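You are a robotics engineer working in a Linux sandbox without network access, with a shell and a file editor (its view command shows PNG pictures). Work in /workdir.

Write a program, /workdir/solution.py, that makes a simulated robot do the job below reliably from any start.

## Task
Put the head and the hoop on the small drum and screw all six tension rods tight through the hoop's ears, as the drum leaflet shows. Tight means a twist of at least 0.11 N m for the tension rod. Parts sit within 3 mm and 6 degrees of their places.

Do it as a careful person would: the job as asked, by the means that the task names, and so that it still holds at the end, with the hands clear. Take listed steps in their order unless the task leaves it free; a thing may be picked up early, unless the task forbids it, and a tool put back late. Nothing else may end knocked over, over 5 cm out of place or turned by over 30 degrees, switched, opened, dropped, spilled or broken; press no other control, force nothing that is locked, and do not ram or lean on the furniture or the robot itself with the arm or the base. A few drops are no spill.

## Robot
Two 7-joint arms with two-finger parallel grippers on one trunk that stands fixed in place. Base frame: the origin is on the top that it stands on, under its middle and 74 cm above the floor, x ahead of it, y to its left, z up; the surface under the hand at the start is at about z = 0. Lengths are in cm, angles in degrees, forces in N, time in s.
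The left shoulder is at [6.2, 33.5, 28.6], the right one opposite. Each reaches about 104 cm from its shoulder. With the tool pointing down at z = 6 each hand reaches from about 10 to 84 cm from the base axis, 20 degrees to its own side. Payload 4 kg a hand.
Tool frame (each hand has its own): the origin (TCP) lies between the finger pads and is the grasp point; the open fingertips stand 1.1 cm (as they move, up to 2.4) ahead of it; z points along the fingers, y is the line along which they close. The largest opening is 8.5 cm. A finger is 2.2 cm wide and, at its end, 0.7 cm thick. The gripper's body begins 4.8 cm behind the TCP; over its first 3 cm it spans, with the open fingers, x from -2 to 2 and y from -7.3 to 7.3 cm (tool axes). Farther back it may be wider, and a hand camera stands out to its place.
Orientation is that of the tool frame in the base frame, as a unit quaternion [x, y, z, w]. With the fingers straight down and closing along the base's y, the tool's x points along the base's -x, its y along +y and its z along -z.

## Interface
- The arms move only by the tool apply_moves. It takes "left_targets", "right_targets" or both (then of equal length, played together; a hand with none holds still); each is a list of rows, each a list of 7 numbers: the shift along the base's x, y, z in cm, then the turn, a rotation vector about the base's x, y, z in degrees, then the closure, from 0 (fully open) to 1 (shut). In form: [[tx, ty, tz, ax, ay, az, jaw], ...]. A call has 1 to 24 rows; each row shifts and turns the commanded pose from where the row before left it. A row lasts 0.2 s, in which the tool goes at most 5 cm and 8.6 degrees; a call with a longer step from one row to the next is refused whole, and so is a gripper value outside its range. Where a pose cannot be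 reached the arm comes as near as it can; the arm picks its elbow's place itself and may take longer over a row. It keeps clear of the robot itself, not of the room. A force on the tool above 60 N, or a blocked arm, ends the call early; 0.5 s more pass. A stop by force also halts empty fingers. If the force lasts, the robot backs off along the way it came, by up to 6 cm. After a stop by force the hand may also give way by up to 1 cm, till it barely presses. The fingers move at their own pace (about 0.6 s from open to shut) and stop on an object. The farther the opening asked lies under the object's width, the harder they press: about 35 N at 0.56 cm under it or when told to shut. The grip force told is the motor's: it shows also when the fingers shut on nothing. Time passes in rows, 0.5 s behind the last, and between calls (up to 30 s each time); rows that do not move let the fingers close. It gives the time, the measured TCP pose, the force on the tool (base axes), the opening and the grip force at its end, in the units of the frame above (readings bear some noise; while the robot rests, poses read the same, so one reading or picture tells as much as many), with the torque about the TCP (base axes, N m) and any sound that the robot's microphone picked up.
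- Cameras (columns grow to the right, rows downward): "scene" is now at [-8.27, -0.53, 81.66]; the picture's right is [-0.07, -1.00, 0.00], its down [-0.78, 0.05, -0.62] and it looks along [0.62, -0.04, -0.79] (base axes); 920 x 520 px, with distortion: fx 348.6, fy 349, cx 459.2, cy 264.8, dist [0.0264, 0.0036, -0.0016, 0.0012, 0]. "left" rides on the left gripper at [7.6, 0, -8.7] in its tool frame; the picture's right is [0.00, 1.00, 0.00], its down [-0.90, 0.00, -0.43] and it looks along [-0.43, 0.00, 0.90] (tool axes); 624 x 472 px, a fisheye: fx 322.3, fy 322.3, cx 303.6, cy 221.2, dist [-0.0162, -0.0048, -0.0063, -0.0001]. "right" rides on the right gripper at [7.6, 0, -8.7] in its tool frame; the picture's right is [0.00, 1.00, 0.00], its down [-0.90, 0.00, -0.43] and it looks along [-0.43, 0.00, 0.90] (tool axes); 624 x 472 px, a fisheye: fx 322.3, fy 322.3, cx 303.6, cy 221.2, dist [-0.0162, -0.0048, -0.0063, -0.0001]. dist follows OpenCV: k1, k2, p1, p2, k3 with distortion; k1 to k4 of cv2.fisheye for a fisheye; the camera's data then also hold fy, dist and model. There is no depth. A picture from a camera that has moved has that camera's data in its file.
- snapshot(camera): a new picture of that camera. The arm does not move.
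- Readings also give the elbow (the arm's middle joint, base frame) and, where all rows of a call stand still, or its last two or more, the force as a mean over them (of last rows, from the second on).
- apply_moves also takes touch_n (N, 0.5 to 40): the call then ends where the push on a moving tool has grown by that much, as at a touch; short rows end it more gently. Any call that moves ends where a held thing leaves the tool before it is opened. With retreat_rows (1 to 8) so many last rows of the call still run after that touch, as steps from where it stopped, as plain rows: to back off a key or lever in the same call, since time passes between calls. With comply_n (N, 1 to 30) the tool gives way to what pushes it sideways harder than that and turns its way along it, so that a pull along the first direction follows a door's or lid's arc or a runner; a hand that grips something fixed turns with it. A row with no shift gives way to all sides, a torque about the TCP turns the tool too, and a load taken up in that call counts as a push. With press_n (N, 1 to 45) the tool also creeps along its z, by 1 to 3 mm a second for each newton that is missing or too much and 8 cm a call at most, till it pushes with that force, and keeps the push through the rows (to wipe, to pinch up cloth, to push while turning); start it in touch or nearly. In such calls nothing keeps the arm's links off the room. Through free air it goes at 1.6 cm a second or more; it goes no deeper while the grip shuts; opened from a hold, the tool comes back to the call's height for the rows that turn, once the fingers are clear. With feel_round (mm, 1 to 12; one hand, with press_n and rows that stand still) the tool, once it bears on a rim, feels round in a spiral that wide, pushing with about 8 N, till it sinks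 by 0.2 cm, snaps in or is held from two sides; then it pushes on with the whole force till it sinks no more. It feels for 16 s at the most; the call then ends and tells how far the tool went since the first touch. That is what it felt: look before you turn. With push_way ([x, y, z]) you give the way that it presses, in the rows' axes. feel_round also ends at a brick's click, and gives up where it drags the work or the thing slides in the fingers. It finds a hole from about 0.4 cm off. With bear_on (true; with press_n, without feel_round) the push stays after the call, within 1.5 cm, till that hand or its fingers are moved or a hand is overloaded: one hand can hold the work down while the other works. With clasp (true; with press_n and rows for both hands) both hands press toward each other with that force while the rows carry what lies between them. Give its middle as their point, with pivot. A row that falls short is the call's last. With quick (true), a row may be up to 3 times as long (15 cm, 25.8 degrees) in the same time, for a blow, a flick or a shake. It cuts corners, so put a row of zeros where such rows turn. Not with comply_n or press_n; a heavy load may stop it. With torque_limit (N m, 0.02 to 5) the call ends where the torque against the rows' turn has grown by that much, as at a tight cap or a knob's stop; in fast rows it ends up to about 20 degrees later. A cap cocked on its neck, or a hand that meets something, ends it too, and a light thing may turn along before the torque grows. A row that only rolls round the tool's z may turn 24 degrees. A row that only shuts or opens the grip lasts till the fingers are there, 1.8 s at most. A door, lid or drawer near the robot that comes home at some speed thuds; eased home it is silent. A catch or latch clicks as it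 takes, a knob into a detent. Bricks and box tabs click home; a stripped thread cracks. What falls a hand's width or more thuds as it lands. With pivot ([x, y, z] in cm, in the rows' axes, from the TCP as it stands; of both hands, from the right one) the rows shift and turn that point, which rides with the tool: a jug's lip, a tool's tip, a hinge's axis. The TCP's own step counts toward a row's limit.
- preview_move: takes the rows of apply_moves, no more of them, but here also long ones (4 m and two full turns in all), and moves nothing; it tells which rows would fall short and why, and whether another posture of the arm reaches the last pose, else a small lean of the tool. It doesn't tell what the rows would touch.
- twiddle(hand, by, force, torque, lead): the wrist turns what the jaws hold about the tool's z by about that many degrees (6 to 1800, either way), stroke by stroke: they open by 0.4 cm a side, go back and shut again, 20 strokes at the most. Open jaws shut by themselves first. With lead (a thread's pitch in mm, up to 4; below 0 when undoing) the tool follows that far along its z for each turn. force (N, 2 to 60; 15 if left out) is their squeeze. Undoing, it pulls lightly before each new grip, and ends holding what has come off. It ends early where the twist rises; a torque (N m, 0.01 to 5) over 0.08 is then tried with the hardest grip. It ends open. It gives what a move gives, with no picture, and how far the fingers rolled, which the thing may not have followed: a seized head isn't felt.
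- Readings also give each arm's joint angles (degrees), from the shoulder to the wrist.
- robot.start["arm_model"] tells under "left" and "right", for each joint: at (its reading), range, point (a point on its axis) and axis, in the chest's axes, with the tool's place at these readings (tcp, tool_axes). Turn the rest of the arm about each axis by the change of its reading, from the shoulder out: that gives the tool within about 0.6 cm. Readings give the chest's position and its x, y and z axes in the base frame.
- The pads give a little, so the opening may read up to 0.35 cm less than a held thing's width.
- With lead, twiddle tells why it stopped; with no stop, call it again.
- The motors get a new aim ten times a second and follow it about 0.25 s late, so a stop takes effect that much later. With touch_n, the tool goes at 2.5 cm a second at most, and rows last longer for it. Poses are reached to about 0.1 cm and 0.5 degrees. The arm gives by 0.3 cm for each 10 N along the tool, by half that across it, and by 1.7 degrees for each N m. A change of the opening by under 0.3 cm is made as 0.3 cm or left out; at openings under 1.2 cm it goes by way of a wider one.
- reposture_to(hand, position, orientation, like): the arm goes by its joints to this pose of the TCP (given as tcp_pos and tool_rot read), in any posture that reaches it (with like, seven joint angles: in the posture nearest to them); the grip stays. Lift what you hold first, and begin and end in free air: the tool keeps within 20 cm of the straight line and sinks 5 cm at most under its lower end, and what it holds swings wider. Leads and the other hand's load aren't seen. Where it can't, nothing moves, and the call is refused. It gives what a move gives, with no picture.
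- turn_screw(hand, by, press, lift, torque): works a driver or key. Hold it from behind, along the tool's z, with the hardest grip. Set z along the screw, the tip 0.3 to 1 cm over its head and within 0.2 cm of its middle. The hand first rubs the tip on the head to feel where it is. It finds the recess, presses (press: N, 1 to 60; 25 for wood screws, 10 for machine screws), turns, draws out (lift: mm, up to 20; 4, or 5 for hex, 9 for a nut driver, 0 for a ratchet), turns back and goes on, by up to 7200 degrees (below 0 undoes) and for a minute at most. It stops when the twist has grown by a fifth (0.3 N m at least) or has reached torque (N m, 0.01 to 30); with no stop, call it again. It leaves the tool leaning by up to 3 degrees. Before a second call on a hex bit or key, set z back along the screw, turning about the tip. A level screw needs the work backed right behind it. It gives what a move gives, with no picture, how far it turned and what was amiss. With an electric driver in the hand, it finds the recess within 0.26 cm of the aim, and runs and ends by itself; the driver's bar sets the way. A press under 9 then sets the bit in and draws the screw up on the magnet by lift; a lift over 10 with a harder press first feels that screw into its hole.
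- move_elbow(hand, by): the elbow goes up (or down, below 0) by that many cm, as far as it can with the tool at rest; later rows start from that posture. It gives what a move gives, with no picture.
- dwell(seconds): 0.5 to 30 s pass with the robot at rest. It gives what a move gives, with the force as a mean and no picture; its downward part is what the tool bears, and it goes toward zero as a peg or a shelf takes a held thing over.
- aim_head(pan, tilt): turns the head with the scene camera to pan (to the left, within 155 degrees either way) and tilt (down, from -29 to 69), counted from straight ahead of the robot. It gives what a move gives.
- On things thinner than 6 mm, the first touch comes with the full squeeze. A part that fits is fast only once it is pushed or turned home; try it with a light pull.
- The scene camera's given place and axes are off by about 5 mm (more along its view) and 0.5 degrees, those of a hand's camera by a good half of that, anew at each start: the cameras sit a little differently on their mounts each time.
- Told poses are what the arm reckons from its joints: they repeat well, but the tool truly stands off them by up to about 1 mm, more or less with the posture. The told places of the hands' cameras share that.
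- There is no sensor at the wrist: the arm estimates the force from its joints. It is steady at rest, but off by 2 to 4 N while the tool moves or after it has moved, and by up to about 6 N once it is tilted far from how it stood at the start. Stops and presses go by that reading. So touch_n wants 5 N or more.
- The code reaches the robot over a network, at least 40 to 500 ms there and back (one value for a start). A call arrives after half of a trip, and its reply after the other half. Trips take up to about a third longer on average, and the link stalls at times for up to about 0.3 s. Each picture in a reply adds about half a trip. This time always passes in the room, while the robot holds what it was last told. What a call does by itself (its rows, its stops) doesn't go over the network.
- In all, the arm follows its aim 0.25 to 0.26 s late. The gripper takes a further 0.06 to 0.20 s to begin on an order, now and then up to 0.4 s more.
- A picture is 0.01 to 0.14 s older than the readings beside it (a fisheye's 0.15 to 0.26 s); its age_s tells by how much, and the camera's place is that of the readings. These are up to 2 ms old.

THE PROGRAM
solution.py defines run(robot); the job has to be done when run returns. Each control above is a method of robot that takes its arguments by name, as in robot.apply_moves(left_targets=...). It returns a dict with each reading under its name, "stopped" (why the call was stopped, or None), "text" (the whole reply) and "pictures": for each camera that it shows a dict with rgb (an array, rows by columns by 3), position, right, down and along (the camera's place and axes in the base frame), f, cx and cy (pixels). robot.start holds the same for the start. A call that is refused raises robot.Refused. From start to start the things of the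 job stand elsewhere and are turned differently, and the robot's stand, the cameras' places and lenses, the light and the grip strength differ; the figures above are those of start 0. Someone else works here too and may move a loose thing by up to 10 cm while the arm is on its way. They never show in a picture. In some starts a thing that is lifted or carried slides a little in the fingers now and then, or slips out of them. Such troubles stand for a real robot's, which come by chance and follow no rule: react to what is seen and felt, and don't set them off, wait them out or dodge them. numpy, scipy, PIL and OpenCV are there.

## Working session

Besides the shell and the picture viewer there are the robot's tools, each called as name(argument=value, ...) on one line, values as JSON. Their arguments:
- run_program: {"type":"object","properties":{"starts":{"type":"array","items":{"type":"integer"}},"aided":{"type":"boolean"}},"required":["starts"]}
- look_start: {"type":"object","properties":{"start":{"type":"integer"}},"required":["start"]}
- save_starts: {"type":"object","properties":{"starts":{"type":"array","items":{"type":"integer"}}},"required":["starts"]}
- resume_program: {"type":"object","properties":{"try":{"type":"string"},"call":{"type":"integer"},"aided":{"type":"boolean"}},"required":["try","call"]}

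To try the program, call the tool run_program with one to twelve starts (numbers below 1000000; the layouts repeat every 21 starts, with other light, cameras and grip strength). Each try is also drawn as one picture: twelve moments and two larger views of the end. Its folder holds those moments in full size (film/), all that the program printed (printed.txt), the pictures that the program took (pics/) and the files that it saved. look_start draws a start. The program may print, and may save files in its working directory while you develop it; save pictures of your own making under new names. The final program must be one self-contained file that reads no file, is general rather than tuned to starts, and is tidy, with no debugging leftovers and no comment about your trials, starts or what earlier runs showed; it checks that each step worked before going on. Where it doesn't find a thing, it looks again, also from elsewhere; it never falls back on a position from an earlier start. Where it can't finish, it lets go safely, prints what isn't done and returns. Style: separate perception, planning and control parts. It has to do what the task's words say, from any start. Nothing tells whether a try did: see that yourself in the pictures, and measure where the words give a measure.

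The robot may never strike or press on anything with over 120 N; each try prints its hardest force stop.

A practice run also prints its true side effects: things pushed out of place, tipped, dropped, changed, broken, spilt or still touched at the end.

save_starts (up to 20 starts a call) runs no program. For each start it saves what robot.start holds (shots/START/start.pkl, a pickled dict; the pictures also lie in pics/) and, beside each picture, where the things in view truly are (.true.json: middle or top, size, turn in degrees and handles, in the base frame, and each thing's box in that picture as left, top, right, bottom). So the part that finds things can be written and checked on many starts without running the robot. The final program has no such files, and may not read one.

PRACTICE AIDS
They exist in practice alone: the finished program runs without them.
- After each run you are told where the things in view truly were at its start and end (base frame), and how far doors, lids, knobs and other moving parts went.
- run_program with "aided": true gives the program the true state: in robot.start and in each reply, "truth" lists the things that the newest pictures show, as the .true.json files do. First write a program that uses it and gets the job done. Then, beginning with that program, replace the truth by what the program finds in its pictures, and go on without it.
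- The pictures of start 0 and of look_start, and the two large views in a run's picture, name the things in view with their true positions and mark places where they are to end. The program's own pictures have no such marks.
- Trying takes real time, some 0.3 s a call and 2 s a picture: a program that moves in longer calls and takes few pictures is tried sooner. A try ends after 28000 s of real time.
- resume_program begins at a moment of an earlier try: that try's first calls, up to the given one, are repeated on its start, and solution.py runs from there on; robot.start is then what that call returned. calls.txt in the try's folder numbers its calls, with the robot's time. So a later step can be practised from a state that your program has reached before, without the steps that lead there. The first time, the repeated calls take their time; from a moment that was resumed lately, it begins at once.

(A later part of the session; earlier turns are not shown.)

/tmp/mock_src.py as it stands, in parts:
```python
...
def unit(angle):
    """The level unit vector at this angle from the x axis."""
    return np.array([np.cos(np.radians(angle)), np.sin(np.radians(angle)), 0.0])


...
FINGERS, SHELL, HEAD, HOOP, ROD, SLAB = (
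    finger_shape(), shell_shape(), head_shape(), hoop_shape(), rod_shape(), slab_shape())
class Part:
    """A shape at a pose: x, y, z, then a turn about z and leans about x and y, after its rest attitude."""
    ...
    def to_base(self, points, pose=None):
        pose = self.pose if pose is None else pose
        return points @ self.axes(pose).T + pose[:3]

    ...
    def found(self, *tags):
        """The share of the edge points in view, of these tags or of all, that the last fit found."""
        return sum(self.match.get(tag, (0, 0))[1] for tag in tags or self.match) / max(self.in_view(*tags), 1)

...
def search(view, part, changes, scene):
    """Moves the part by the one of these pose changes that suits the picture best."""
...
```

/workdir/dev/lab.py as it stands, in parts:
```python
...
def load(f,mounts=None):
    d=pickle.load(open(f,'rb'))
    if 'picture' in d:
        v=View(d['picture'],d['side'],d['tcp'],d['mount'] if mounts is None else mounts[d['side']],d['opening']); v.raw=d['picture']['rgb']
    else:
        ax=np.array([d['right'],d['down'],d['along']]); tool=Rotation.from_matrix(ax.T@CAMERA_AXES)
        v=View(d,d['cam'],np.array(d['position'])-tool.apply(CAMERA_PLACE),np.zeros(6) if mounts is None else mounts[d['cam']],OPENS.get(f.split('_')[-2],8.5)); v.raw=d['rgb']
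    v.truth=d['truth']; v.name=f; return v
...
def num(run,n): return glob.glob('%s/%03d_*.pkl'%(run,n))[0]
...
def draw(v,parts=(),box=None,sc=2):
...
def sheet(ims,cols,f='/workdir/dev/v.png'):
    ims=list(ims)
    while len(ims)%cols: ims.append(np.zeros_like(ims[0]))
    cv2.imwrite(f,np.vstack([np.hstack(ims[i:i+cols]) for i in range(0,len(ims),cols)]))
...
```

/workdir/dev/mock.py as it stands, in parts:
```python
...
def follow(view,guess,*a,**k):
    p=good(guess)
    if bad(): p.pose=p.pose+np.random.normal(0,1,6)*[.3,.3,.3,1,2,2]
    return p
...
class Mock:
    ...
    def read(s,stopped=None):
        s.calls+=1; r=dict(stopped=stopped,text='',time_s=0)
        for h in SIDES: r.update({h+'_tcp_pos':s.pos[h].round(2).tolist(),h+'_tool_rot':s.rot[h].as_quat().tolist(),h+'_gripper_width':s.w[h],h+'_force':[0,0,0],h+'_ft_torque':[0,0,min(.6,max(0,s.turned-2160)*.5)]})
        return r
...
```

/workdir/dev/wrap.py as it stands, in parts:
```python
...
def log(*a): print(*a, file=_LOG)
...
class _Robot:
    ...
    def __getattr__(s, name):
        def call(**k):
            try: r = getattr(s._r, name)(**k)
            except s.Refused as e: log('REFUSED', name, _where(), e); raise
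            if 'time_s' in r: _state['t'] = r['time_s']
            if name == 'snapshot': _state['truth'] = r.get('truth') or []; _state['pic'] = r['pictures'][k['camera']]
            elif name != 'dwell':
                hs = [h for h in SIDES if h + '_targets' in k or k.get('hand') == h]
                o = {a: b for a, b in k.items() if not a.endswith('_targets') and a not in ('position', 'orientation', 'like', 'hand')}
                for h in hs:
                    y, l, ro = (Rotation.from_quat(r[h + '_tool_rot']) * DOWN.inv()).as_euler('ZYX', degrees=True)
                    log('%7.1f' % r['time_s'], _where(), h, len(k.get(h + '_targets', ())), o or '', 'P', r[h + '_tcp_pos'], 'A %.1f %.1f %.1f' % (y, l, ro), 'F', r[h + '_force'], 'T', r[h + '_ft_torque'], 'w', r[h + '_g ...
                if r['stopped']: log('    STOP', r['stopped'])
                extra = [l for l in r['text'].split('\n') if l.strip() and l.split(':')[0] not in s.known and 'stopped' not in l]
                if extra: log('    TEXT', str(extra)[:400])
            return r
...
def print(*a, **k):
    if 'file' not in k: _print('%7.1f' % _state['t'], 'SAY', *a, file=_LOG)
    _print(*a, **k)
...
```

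```bash
cd /workdir && cat > dev/tw.py <<'E'
import sys,re,glob
for run in sorted(glob.glob('/workdir/runs/%s_*'%sys.argv[1])):
    print(run); cur=[]; stop=False
    for l in open(run+'/log.txt'):
        if 'screw_in' in l and ' P ' in l:
            m=re.search(r'(left|right) (\d+) (\{.*?\})? ?P .* A (\S+) .* T \[(.*?)\] w (\S+)',l)
            side,n,o,y,T,w=m.groups(); tz=float(T.split(',')[2])
            kind='t' if 'tighten' in l else 'F' if o and '0.35' in o else 'S' if o else 'g' if float(w)<1 else ''
            if kind: cur.append([kind,float(y),tz])
        elif 'STOP' in l and cur: cur[-1][0]+='!'
        elif cur and ' P ' in l:
            k=max(i for i,c in enumerate(cur) if c[0][0]=='F')
            print(' ',side[0],'F:',' '.join('%.2f%s'%(c[2],c[0][1:]) for c in cur[:k+1] if c[0][0]=='F'),'|',' '.join(('%s%.1f:%.2f'%tuple(c)) if i<4 or i>len(cur)-k-7 else '%.2f'%c[2] for i,c in enumerate(cur[k+1:]))); cur=[]
E
python3 dev/tw.py 016
```

```text
/workdir/runs/016_start0
  l F: -0.08 -0.11 0.06 -0.11 0.01 0.04 -0.16 -0.05 0.00 -0.05 -0.05 0.11! | g114.3:0.09 t114.0:0.19 t113.6:0.16 t113.3:0.16 0.11 0.13 0.19 0.09 -0.01 0.03 0.02 0.15 0.13 0.14 0.16 0.11 0.17 0.03 0.11 0.16 0.15 0.24 t89.8:0.14 t89.9:0.14 t89.4:0.17 t89.0:0.33 t89.0:0.34
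  r F: 0.05 -0.12 -0.10 0.09 -0.13 0.00 -0.04 -0.28 -0.09 -0.21 -0.11 -0.19 0.02 | S!95.4:-0.06 g95.4:-0.05 t95.4:0.07 t95.1:0.23 0.17 0.18 0.09 0.13 0.20 0.24 0.23 0.29 0.24 0.29 0.22 0.22 0.17 0.16 t89.4:0.25 t89.4:0.25 t89.0:0.32 t88.7:0.39 t88.4:0.57
/workdir/runs/016_start11
  l F: 0.31 0.24 0.19 0.14 0.10 0.17 0.16 0.13 0.20 0.13 0.09 0.30 | S95.1:0.32 t94.6:0.32 t94.4:0.34 t93.7:0.35 0.41 0.38 0.43 0.33 0.30 0.37 0.34 0.35 0.32 0.28 0.26 t89.2:0.35 t89.0:0.39 t88.5:0.55 t88.4:0.65 t87.9:0.74
  r F: 0.04 -0.03 0.09 -0.04 0.12 -0.06 -0.03 0.07 0.03 -0.07 -0.02 -0.03 0.04 | S93.8:0.10 t93.8:0.09 t93.2:0.13 t92.8:0.21 0.25 0.21 0.19 0.21 0.23 0.26 0.29 0.18 t89.5:0.12 t89.4:0.27 t88.9:0.32 t88.5:0.42 t88.4:0.49
/workdir/runs/016_start4
  l F: -0.01 -0.08 0.05 -0.03 -0.10 -0.07 -0.02 -0.08 -0.06 0.03 -0.04 -0.14 | S94.9:-0.01 t94.7:-0.01 t94.0:0.01 t93.6:0.03 0.03 0.04 0.03 0.02 0.02 0.03 0.04 0.04 0.05 0.05 0.10 t89.4:0.10 t89.0:0.19 t88.7:0.28 t88.5:0.35 t88.1:0.43
  r F: 0.14 -0.03 -0.01 0.00 -0.09 0.00 -0.04 -0.06 -0.09 -0.03 -0.02 -0.02 0.09 | S94.9:0.07 t94.2:0.13 t93.6:0.15 t93.6:0.15 0.11 0.12 0.13 0.12 0.13 0.07 0.10 0.12 0.11 0.11 0.03 0.02 t88.5:0.07 t88.1:0.20 t88.1:0.20 t87.7:0.39 t87.2:0.40
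  l F: -0.21 -0.02 0.00 -0.14 -0.04 0.02 0.01 -0.08 0.06 -0.04 -0.02 -0.10 | S94.2:0.11 t93.6:0.11 t93.2:0.11 t92.9:0.12 0.12 0.12 0.11 0.09 0.09 0.08 0.10 0.11 0.11 0.10 0.10 0.14 0.17 0.20 0.28 0.31 0.39 t86.0:0.35 t85.5:0.40 t85.5:0.40 t85.1:0.52 t84.5:0.48
  r F: -0.09 -0.11 -0.21 -0.12 -0.09 -0.17 -0.14 -0.05 -0.09 -0.13 -0.20 -0.24 -0.15 | S!92.1:0.00 g92.3:0.01 t91.9:0.09 t91.8:0.04 0.05 0.04 0.08 0.06 0.12 t89.0:0.10 t88.9:0.16 t88.9:0.03 t88.3:0.19 t88.1:0.24
  l F: -0.23 -0.19 -0.14 -0.22 -0.10 -0.05 -0.10 0.00 -0.17 -0.11 -0.15 -0.10 | S92.8:0.07 t92.5:0.08 t91.8:0.03 t91.5:0.06 0.07 0.06 0.07 0.07 0.06 0.09 0.10 0.08 0.08 0.04 0.05 0.06 0.11 t86.1:0.11 t85.7:0.24 t85.4:0.35 t85.2:0.40 t85.1:0.43
  r F: -0.10 -0.16 -0.13 -0.13 -0.04 -0.15 -0.13 -0.07 -0.13 -0.12 -0.04 -0.18 -0.16 | S!92.8:-0.01 g92.8:0.00 t92.4:0.10 t92.4:0.13 0.07 0.07 0.10 0.11 0.11 0.11 t89.6:0.10 t88.9:0.10 t88.7:0.12 t88.1:0.17 t88.1:0.17
/workdir/runs/016_start9
  l F: -0.12 0.12 0.08 0.09 -0.04 -0.03 0.01 0.13 -0.08 0.12 -0.13 0.10 | S!95.2:0.24 g95.3:0.22 t95.3:0.21 t95.2:0.35 0.12 0.10 0.15 0.25 0.11 0.11 0.15 0.20 0.21 0.08 0.07 0.03 t89.6:0.26 t89.6:0.27 t89.1:0.25 t88.9:0.41 t88.7:0.42
  r F: -0.33 -0.08 -0.08 -0.03 -0.12 -0.05 -0.09 0.07 -0.24 -0.09 -0.04 0.03 0.13 | S94.1:0.21 t93.6:0.24 t93.2:0.30 t93.1:0.29 0.27 0.19 0.23 0.25 0.23 0.24 0.11 0.18 0.17 0.17 0.25 0.26 0.42 t88.1:0.41 t87.7:0.44 t87.4:0.49 t86.8:0.54 t86.8:0.54
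  l F: 0.06 -0.12 -0.08 -0.10 -0.04 0.04 -0.03 -0.02 -0.01 0.16 0.08 -0.02 | S!96.6:-0.04 g96.8:-0.06 t96.8:0.02 t96.5:0.12 t96.3:0.18 t95.8:0.24 t95.7:0.24 t95.1:0.28 t94.5:0.35
  r F: -0.07 -0.08 -0.10 0.01 -0.12 -0.36 -0.02 -0.10 -0.34 -0.17 -0.15 -0.05 -0.08 | S92.3:0.10 t92.3:0.08 t91.6:0.05 t91.5:0.07 0.06 0.05 0.03 0.03 0.02 0.00 0.00 -0.02 0.02 0.01 0.04 0.04 0.05 0.03 t85.5:0.27 t85.5:0.24 t85.1:0.37 t84.7:0.45 t84.7:0.44
  l F: 0.05 0.06 0.02 0.05 0.00 0.00 -0.09 0.11 0.08 0.01 0.06 0.08 | S91.8:0.20 t91.8:0.19 t91.1:0.20 t90.9:0.21 0.26 0.23 0.20 0.20 0.17 0.21 0.24 0.26 0.22 0.26 t86.4:0.45 t86.2:0.50 t86.2:0.47 t85.7:0.60 t85.5:0.53
  r F: -0.03 -0.03 -0.29 -0.13 -0.08 -0.19 -0.13 -0.04 -0.11 -0.02! -0.24 -0.24 -0.28 -0.06 | S90.2:0.04 t89.8:0.04 t89.4:0.06 t89.0:0.08 0.10 0.11 0.10 0.11 0.14 0.14 0.08 t85.7:0.06 t85.3:0.07 t85.2:0.20 t84.9:0.41 t84.8:0.38
```

```bash
cd /workdir && sed -i "s/and 'stopped' not in l\]/and 'stopped' not in l and 'allow a turn' not in l and 'mean force' not in l]/" dev/wrap.py && cat > dev/tw2.py <<'E'
import sys,re,glob,numpy as np
free=[]
for run in sorted(glob.glob('/workdir/runs/%s_*'%sys.argv[1])):
    prev=None; out=[]
    for l in open(run+'/log.txt'):
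        if 'FitRod' in l and ' P ' in l:
            m=re.search(r'(left|right) (\d+) (\{.*?\})? ?P .* A (\S+) .* T \[(.*?)\] w (\S+)',l)
            side,n,o,y,T,w=m.groups(); c=(float(y),float(T.split(',')[2]),float(w),'tighten' in l)
            if prev and prev[2]<1 and c[2]>3:
                if prev[3]: out.append('%.2f->%.2f d %.2f dyaw %.1f'%(prev[1],c[1],prev[1]-c[1],c[0]-prev[0]))
                else: free.append((prev[1]-c[1],c[0]-prev[0]))
            prev=c
    print(run[-8:],' | '.join(out))
f=np.array(free); print(len(f),f.mean(0),f.std(0),f.min(0),f.max(0))
E
python3 dev/tw2.py 016; for s in 0 11; do grep -B6 "SAY" runs/016_start$s/log.txt | grep -E "FIT|SAY|LOOK" | cut -c1-200; done; grep -B6 "SAY" runs/016_start4/log.txt | grep -E "FIT|SAY|LOOK" | cut -c1-200
```

```text
6_start0 0.34->-0.13 d 0.47 dyaw -0.9 | 0.57->-0.10 d 0.67 dyaw -0.1
_start11 0.74->0.20 d 0.54 dyaw -0.2 | 0.49->0.16 d 0.33 dyaw -1.2
6_start4 0.43->-0.19 d 0.62 dyaw -1.1 | 0.40->-0.13 d 0.53 dyaw -0.2 | 0.48->-0.11 d 0.59 dyaw 0.0 | 0.24->-0.11 d 0.35 dyaw -0.5 | 0.43->-0.06 d 0.49 dyaw -1.0 | 0.17->-0.06 d 0.23 dyaw -0.5
6_start9 0.42->0.06 d 0.36 dyaw -1.0 | 0.54->-0.11 d 0.65 dyaw -0.1 | 0.35->0.12 d 0.23 dyaw -0.2 | 0.44->-0.18 d 0.62 dyaw -1.5 | 0.53->0.11 d 0.42 dyaw -1.2 | 0.38->-0.10 d 0.48 dyaw 0.0
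184 [0.01472826 0.03206522] [0.06220524 0.19054862] [-0.2 -0.3] [0.18 0.6 ]
    FIT find_racked_rods 0.5s 33 rod [63.81 20.15  1.4   0.87  0.    0.  ] collar 3/5 end 17/32 facet 26/26 wing 31/35 ERR [ 0.01  0.15 -0.05] yaw 0.9 tilt 0
    FIT find_racked_rods 0.5s 33 rod [49.09  6.71  1.4  13.51  0.    0.  ] collar 7/12 end 29/32 facet 14/26 wing 19/31 ERR [-1.11 -1.29 -4.95] yaw -75.5 tilt 0
  528.6 LOOK 34 FitRod.pick_up left [45.22  6.64 13.45]
    FIT upright_rod 0.4s 34 rod [49.58  6.61  1.4   2.49  0.    0.  ] collar 6/12 end 4/32 facet 9/26 wing 33/70 ERR [-0.62 -1.39 -4.95] yaw -86.5 tilt 0
  528.6 SAY Trouble while screwing in rod 3: the rod is not where it was seen
  530.8 SAY Not done: screwing in rod 3
  130.0 LOOK 21 PutHoopOn.set_on_head left [38.9  24.16 16.49]
    FIT follow 0.2s 21 hoop [ 46.31  23.83  15.46 -31.07   5.01  -4.78] ear 10/24 eye 8/36 flange 14/27 top 26/132 ERR [-0.1  -0.08  2.82] yaw -1.1 tilt 15
  130.0 SAY Trouble while putting the hoop on: the hoop has slipped
    FIT find_racked_rods 0.5s 37 rod [63.69 20.06  1.4   0.36  0.    0.  ] collar 5/5 end 22/32 facet 26/26 wing 32/35 ERR [-0.11  0.06 -0.05] yaw 0.4 tilt 0
    FIT find_racked_rods 0.5s 37 rod [ 49.22   6.23   1.4  -87.74   0.     0.  ] collar 7/13 end 20/32 facet 15/26 wing 18/31 ERR [-0.98 -1.67 -4.95] yaw 3.3 tilt 0
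  542.0 LOOK 38 FitRod.pick_up left [45.45  6.33 13.35]
    FIT upright_rod 0.4s 38 rod [49.51  6.1   1.4  -4.35  0.    0.  ] collar 2/12 end 7/32 facet 12/26 wing 32/70 ERR [-0.69 -1.8  -4.95] yaw 86.7 tilt 0
  542.0 SAY Trouble while screwing in rod 3: the rod is not where it was seen
  544.2 SAY Not done: screwing in rod 3
  132.1 LOOK 21 PutHoopOn.set_on_head left [33.99 18.91 16.49]
    FIT follow 0.2s 21 hoop [42.06 19.   14.88 30.09  0.29  1.33] ear 17/24 eye 23/37 flange 28/28 top 116/136 ERR [ 0.04  0.   -0.07] yaw 0.1 tilt 2
  137.2 LOOK 22 PutHoopOn.set_on_head left [36.8  -6.56 16.28]
    FIT follow 0.2s 22 hoop [44.54 -6.73 15.15 29.27  4.33 -2.67] ear 11/26 eye 10/37 flange 20/26 top 27/136 ERR [-0.01 -0.15  2.  ] yaw -0.7 tilt 10
  137.2 SAY Trouble while putting the hoop on: the hoop has slipped
  170.7 LOOK 26 PutHoopOn.set_on_head left [33.94 19.02 16.46]
    FIT follow 0.2s 26 hoop [ 42.    19.03  14.94 -30.05   0.1    1.25] ear 18/23 eye 23/37 flange 27/27 top 114/132 ERR [-0.02  0.04 -0.11] yaw -0.0 tilt 1
  175.6 LOOK 27 PutHoopOn.set_on_head left [36.84 -6.44 16.28]
    FIT follow 0.2s 27 hoop [ 44.72  -6.63  15.52 -30.27  -1.53  -1.08] ear 1/22 eye 19/37 flange 12/27 top 23/112 ERR [ 0.04 -0.16  2.17] yaw -0.3 tilt 8
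  175.6 SAY Trouble while putting the hoop on: the hoop has slipped
```

```bash
cd /workdir && cat > dev/t2.py <<'E'
exec(open('/workdir/dev/lab.py').read())
ims=[]
for run,n in (('runs/016_start4',21),('runs/016_start4',22),('runs/016_start4',27),('runs/016_start11',21)):
    v=load(num(run,n)); t=[t for t in v.truth if 'hoop' in t['name']][0]; print(t,v.tcp)
    g=Part(HOOP,v.tcp+[8,0,-1.3],30); best=None
    for droop in (0,5,10,15,20,25):
        p=Part(HOOP,g.place,30); p.pose[5]=droop; p.pose[:3]+=g.to_base(8*unit(150))-p.to_base(8*unit(150))-[0,0,.3*(droop>0)]
        p=follow(v,p,.4,.6,3,3); print(droop,p.pose,round(p.found(),2),'wall',p.to_base(8*unit(150))-v.tcp)
        if best is None or p.found()>best.found(): best=p
    ims.append(draw(v,[best],sc=1))
sheet(ims,2)
E
python3 dev/t2.py; grep -A12 "LOOK 21" runs/016_start11/log.txt | cut -c1-220; grep -B5 "LOOK 21" runs/016_start11/log.txt | grep -v TEXT| cut -c1-220
```

```text
{'name': 'drum hoop', 'centre': [42.0, 19.0, 13.9], 'size': [20.4, 17.7, 2.1], 'yaw': 90.0, 'tilt': 2, 'foot_top_z': [12.6, 15.2]} [33.99 18.91 16.49]
0 [42.04 19.01 14.88 30.05  0.15  1.28] 0.83 wall [ 0.06  0.09 -1.43]
5 [42.15 19.09 13.98 29.85 -0.3   4.94] 0.34 wall [ 0.19  0.2  -1.82]
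10 [42.21 19.07 13.53 30.17  1.14  9.81] 0.36 wall [ 0.34  0.14 -1.59]
15 [42.17 19.35 12.39 30.8  -0.04 12.17] 0.2 wall [ 0.36  0.33 -2.41]
20 [42.09 19.26 11.72 30.5  -1.83 20.05] 0.2 wall [ 0.58  0.28 -2.02]
25 [40.84 19.   11.94 30.36 -0.54 23.19] 0.14 wall [-0.5   0.04 -1.4 ]
{'name': 'drum hoop', 'centre': [44.6, -6.5, 12.1], 'size': [20.4, 17.7, 2.1], 'yaw': 90.0, 'tilt': 10, 'foot_top_z': [9.5, 14.7]} [36.8  -6.56 16.28]
0 [44.6  -6.67 14.77 29.24  3.2  -1.3 ] 0.29 wall [-0.2  -0.01 -1.69]
5 [44.82 -6.44 13.17 29.68 -0.29  8.25] 0.58 wall [ 0.11  0.16 -1.96]
10 [44.78 -6.45 13.14 30.03 -0.61  9.4 ] 0.75 wall [ 0.09  0.1  -1.84]
15 [44.86 -6.46 12.36 30.39 -3.39 11.45] 0.3 wall [ 0.22  0.05 -2.33]
20 [44.69 -6.27 11.66 30.6  -1.66 16.43] 0.5 wall [ 0.22  0.21 -2.36]
25 [44.67 -6.21 10.93 31.16  0.36 22.45] 0.25 wall [ 0.48  0.19 -2.29]
{'name': 'drum hoop', 'centre': [44.7, -6.5, 12.3], 'size': [20.4, 17.7, 2.1], 'yaw': 90.0, 'tilt': 8, 'foot_top_z': [10.0, 14.7]} [36.84 -6.44 16.28]
0 [44.73 -6.5  14.84 29.77 -2.08 -0.26] 0.27 wall [-0.11 -0.03 -1.48]
5 [44.84 -6.4  13.35 30.11 -0.24  7.78] 0.74 wall [ 0.07  0.02 -1.85]
10 [44.77 -6.37 13.5  29.8  -0.57  8.47] 0.71 wall [ 0.02  0.1  -1.61]
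15 [44.88 -6.33 12.04 30.52  1.04 17.  ] 0.38 wall [ 0.39  0.03 -1.9 ]
20 [44.64 -6.05 11.75 28.45  1.37 17.1 ] 0.35 wall [ 0.15  0.61 -2.18]
25 [44.7  -6.27 10.93 30.94  0.32 24.24] 0.27 wall [ 0.57  0.04 -2.07]
{'name': 'drum hoop', 'centre': [46.5, 24.0, 11.6], 'size': [20.4, 17.7, 2.1], 'yaw': 90.0, 'tilt': 15, 'foot_top_z': [8.3, 14.9]} [38.9  24.16 16.49]
0 [46.61 23.96 15.06 29.73  0.5   1.16] 0.23 wall [-0.29 -0.16 -1.27]
5 [46.6  24.05 13.92 29.    2.29  1.76] 0.3 wall [-0.3   0.03 -2.32]
10 [46.76 24.08 13.13 29.25  2.56 13.14] 0.44 wall [ 0.07  0.02 -1.53]
15 [46.75 24.15 12.45 29.89 -0.04 14.63] 0.78 wall [ 0.11  0.   -2.02]
20 [46.6  24.2  12.15 30.43 -2.23 16.76] 0.38 wall [ 0.04 -0.02 -2.03]
25 [46.42 24.37 11.29 31.33 -0.77 22.69] 0.37 wall [ 0.14  0.03 -2.12]
  130.0 LOOK 21 PutHoopOn.set_on_head left [38.9  24.16 16.49]
    FIT follow 0.2s 21 hoop [ 46.31  23.83  15.46 -31.07   5.01  -4.78] ear 10/24 eye 8/36 flange 14/27 top 26/132 ERR [-0.1  -0.08  2.82] yaw -1.1 tilt 15
  130.0 SAY Trouble while putting the hoop on: the hoop has slipped
  131.1 recover left 1  P [38.9, 24.16, 16.5] A 90.2 0.1 -0.1 F [-0.5, 0.8, -3.3] T [0.05, 0.03, 0.17] w 0.44 J7 62.6 E [19.0, 35.0, 69.0]
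    TEXT ['left_mean force: [-0.52, 0.79, -3.31]', 'right_mean force: [-0.4, -0.73, -1.28]', "left joints allow a turn about the tool's z of: [180.0, -330.0]"]
  136.5 recover left 24 {'touch_n': 6.0} P [38.86, 24.14, 4.94] A 90.2 0.2 -0.3 F [0.6, -0.3, 0.0] T [0.09, 0.0, 0.5] w 0.33 J7 51.3 E [28.0, 33.0, 64.0]
    TEXT ["left joints allow a turn about the tool's z of: [170.0, -320.0]"]
  137.5 recover left 1 {'touch_n': 6.0} P [38.86, 24.14, 4.94] A 90.2 0.2 -0.3 F [0.3, -0.7, 0.9] T [0.08, -0.01, 0.29] w 0.33 J7 51.3 E [28.0, 33.0, 64.0]
    STOP stopped in row 1 (left hand): the force on the tool changed by as much as was asked; the commanded pose now lies on the row's line, as far along as the tool got
    TEXT ["left joints allow a turn about the tool's z of: [170.0, -320.0]"]
  138.5 recover.release left 1  P [38.86, 24.14, 4.93] A 90.2 0.2 -0.3 F [0.6, -0.8, -0.3] T [0.21, -0.03, 0.39] w 3.0 J7 51.2 E [28.0, 33.0, 64.0]
    TEXT ['left_mean force: [0.52, -0.81, -0.28]', 'right_mean force: [-0.38, -0.83, -1.36]', "left joints allow a turn about the tool's z of: [170.0, -320.0]"]
  140.9 recover.release.rise left 9  P [38.9, 24.16, 21.61] A 90.2 0.2 -0.3 F [0.2, 0.4, -1.2] T [-0.1, 0.0, 0.07] w 3.0 J7 66.3 E [15.0, 35.0, 70.0]
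  126.4 PutHoopOn.pick_up left 1  P [38.9, 24.16, 4.33] A 90.2 0.2 -0.3 F [0.4, 1.1, -0.8] T [-0.34, -0.12, 0.23] w 0.36 J7 51.2 E [29.0, 33.0, 64.0]
  128.8 PutHoopOn.pick_up left 9  P [38.91, 24.16, 16.54] A 90.2 0.2 -0.2 F [-0.4, 0.8, -3.4] T [0.05, 0.03, 0.17] w 0.44 J7 62.6 E [19.0, 35.0, 69.0]
  130.0 LOOK 21 PutHoopOn.set_on_head left [38.9  24.16 16.49]
```

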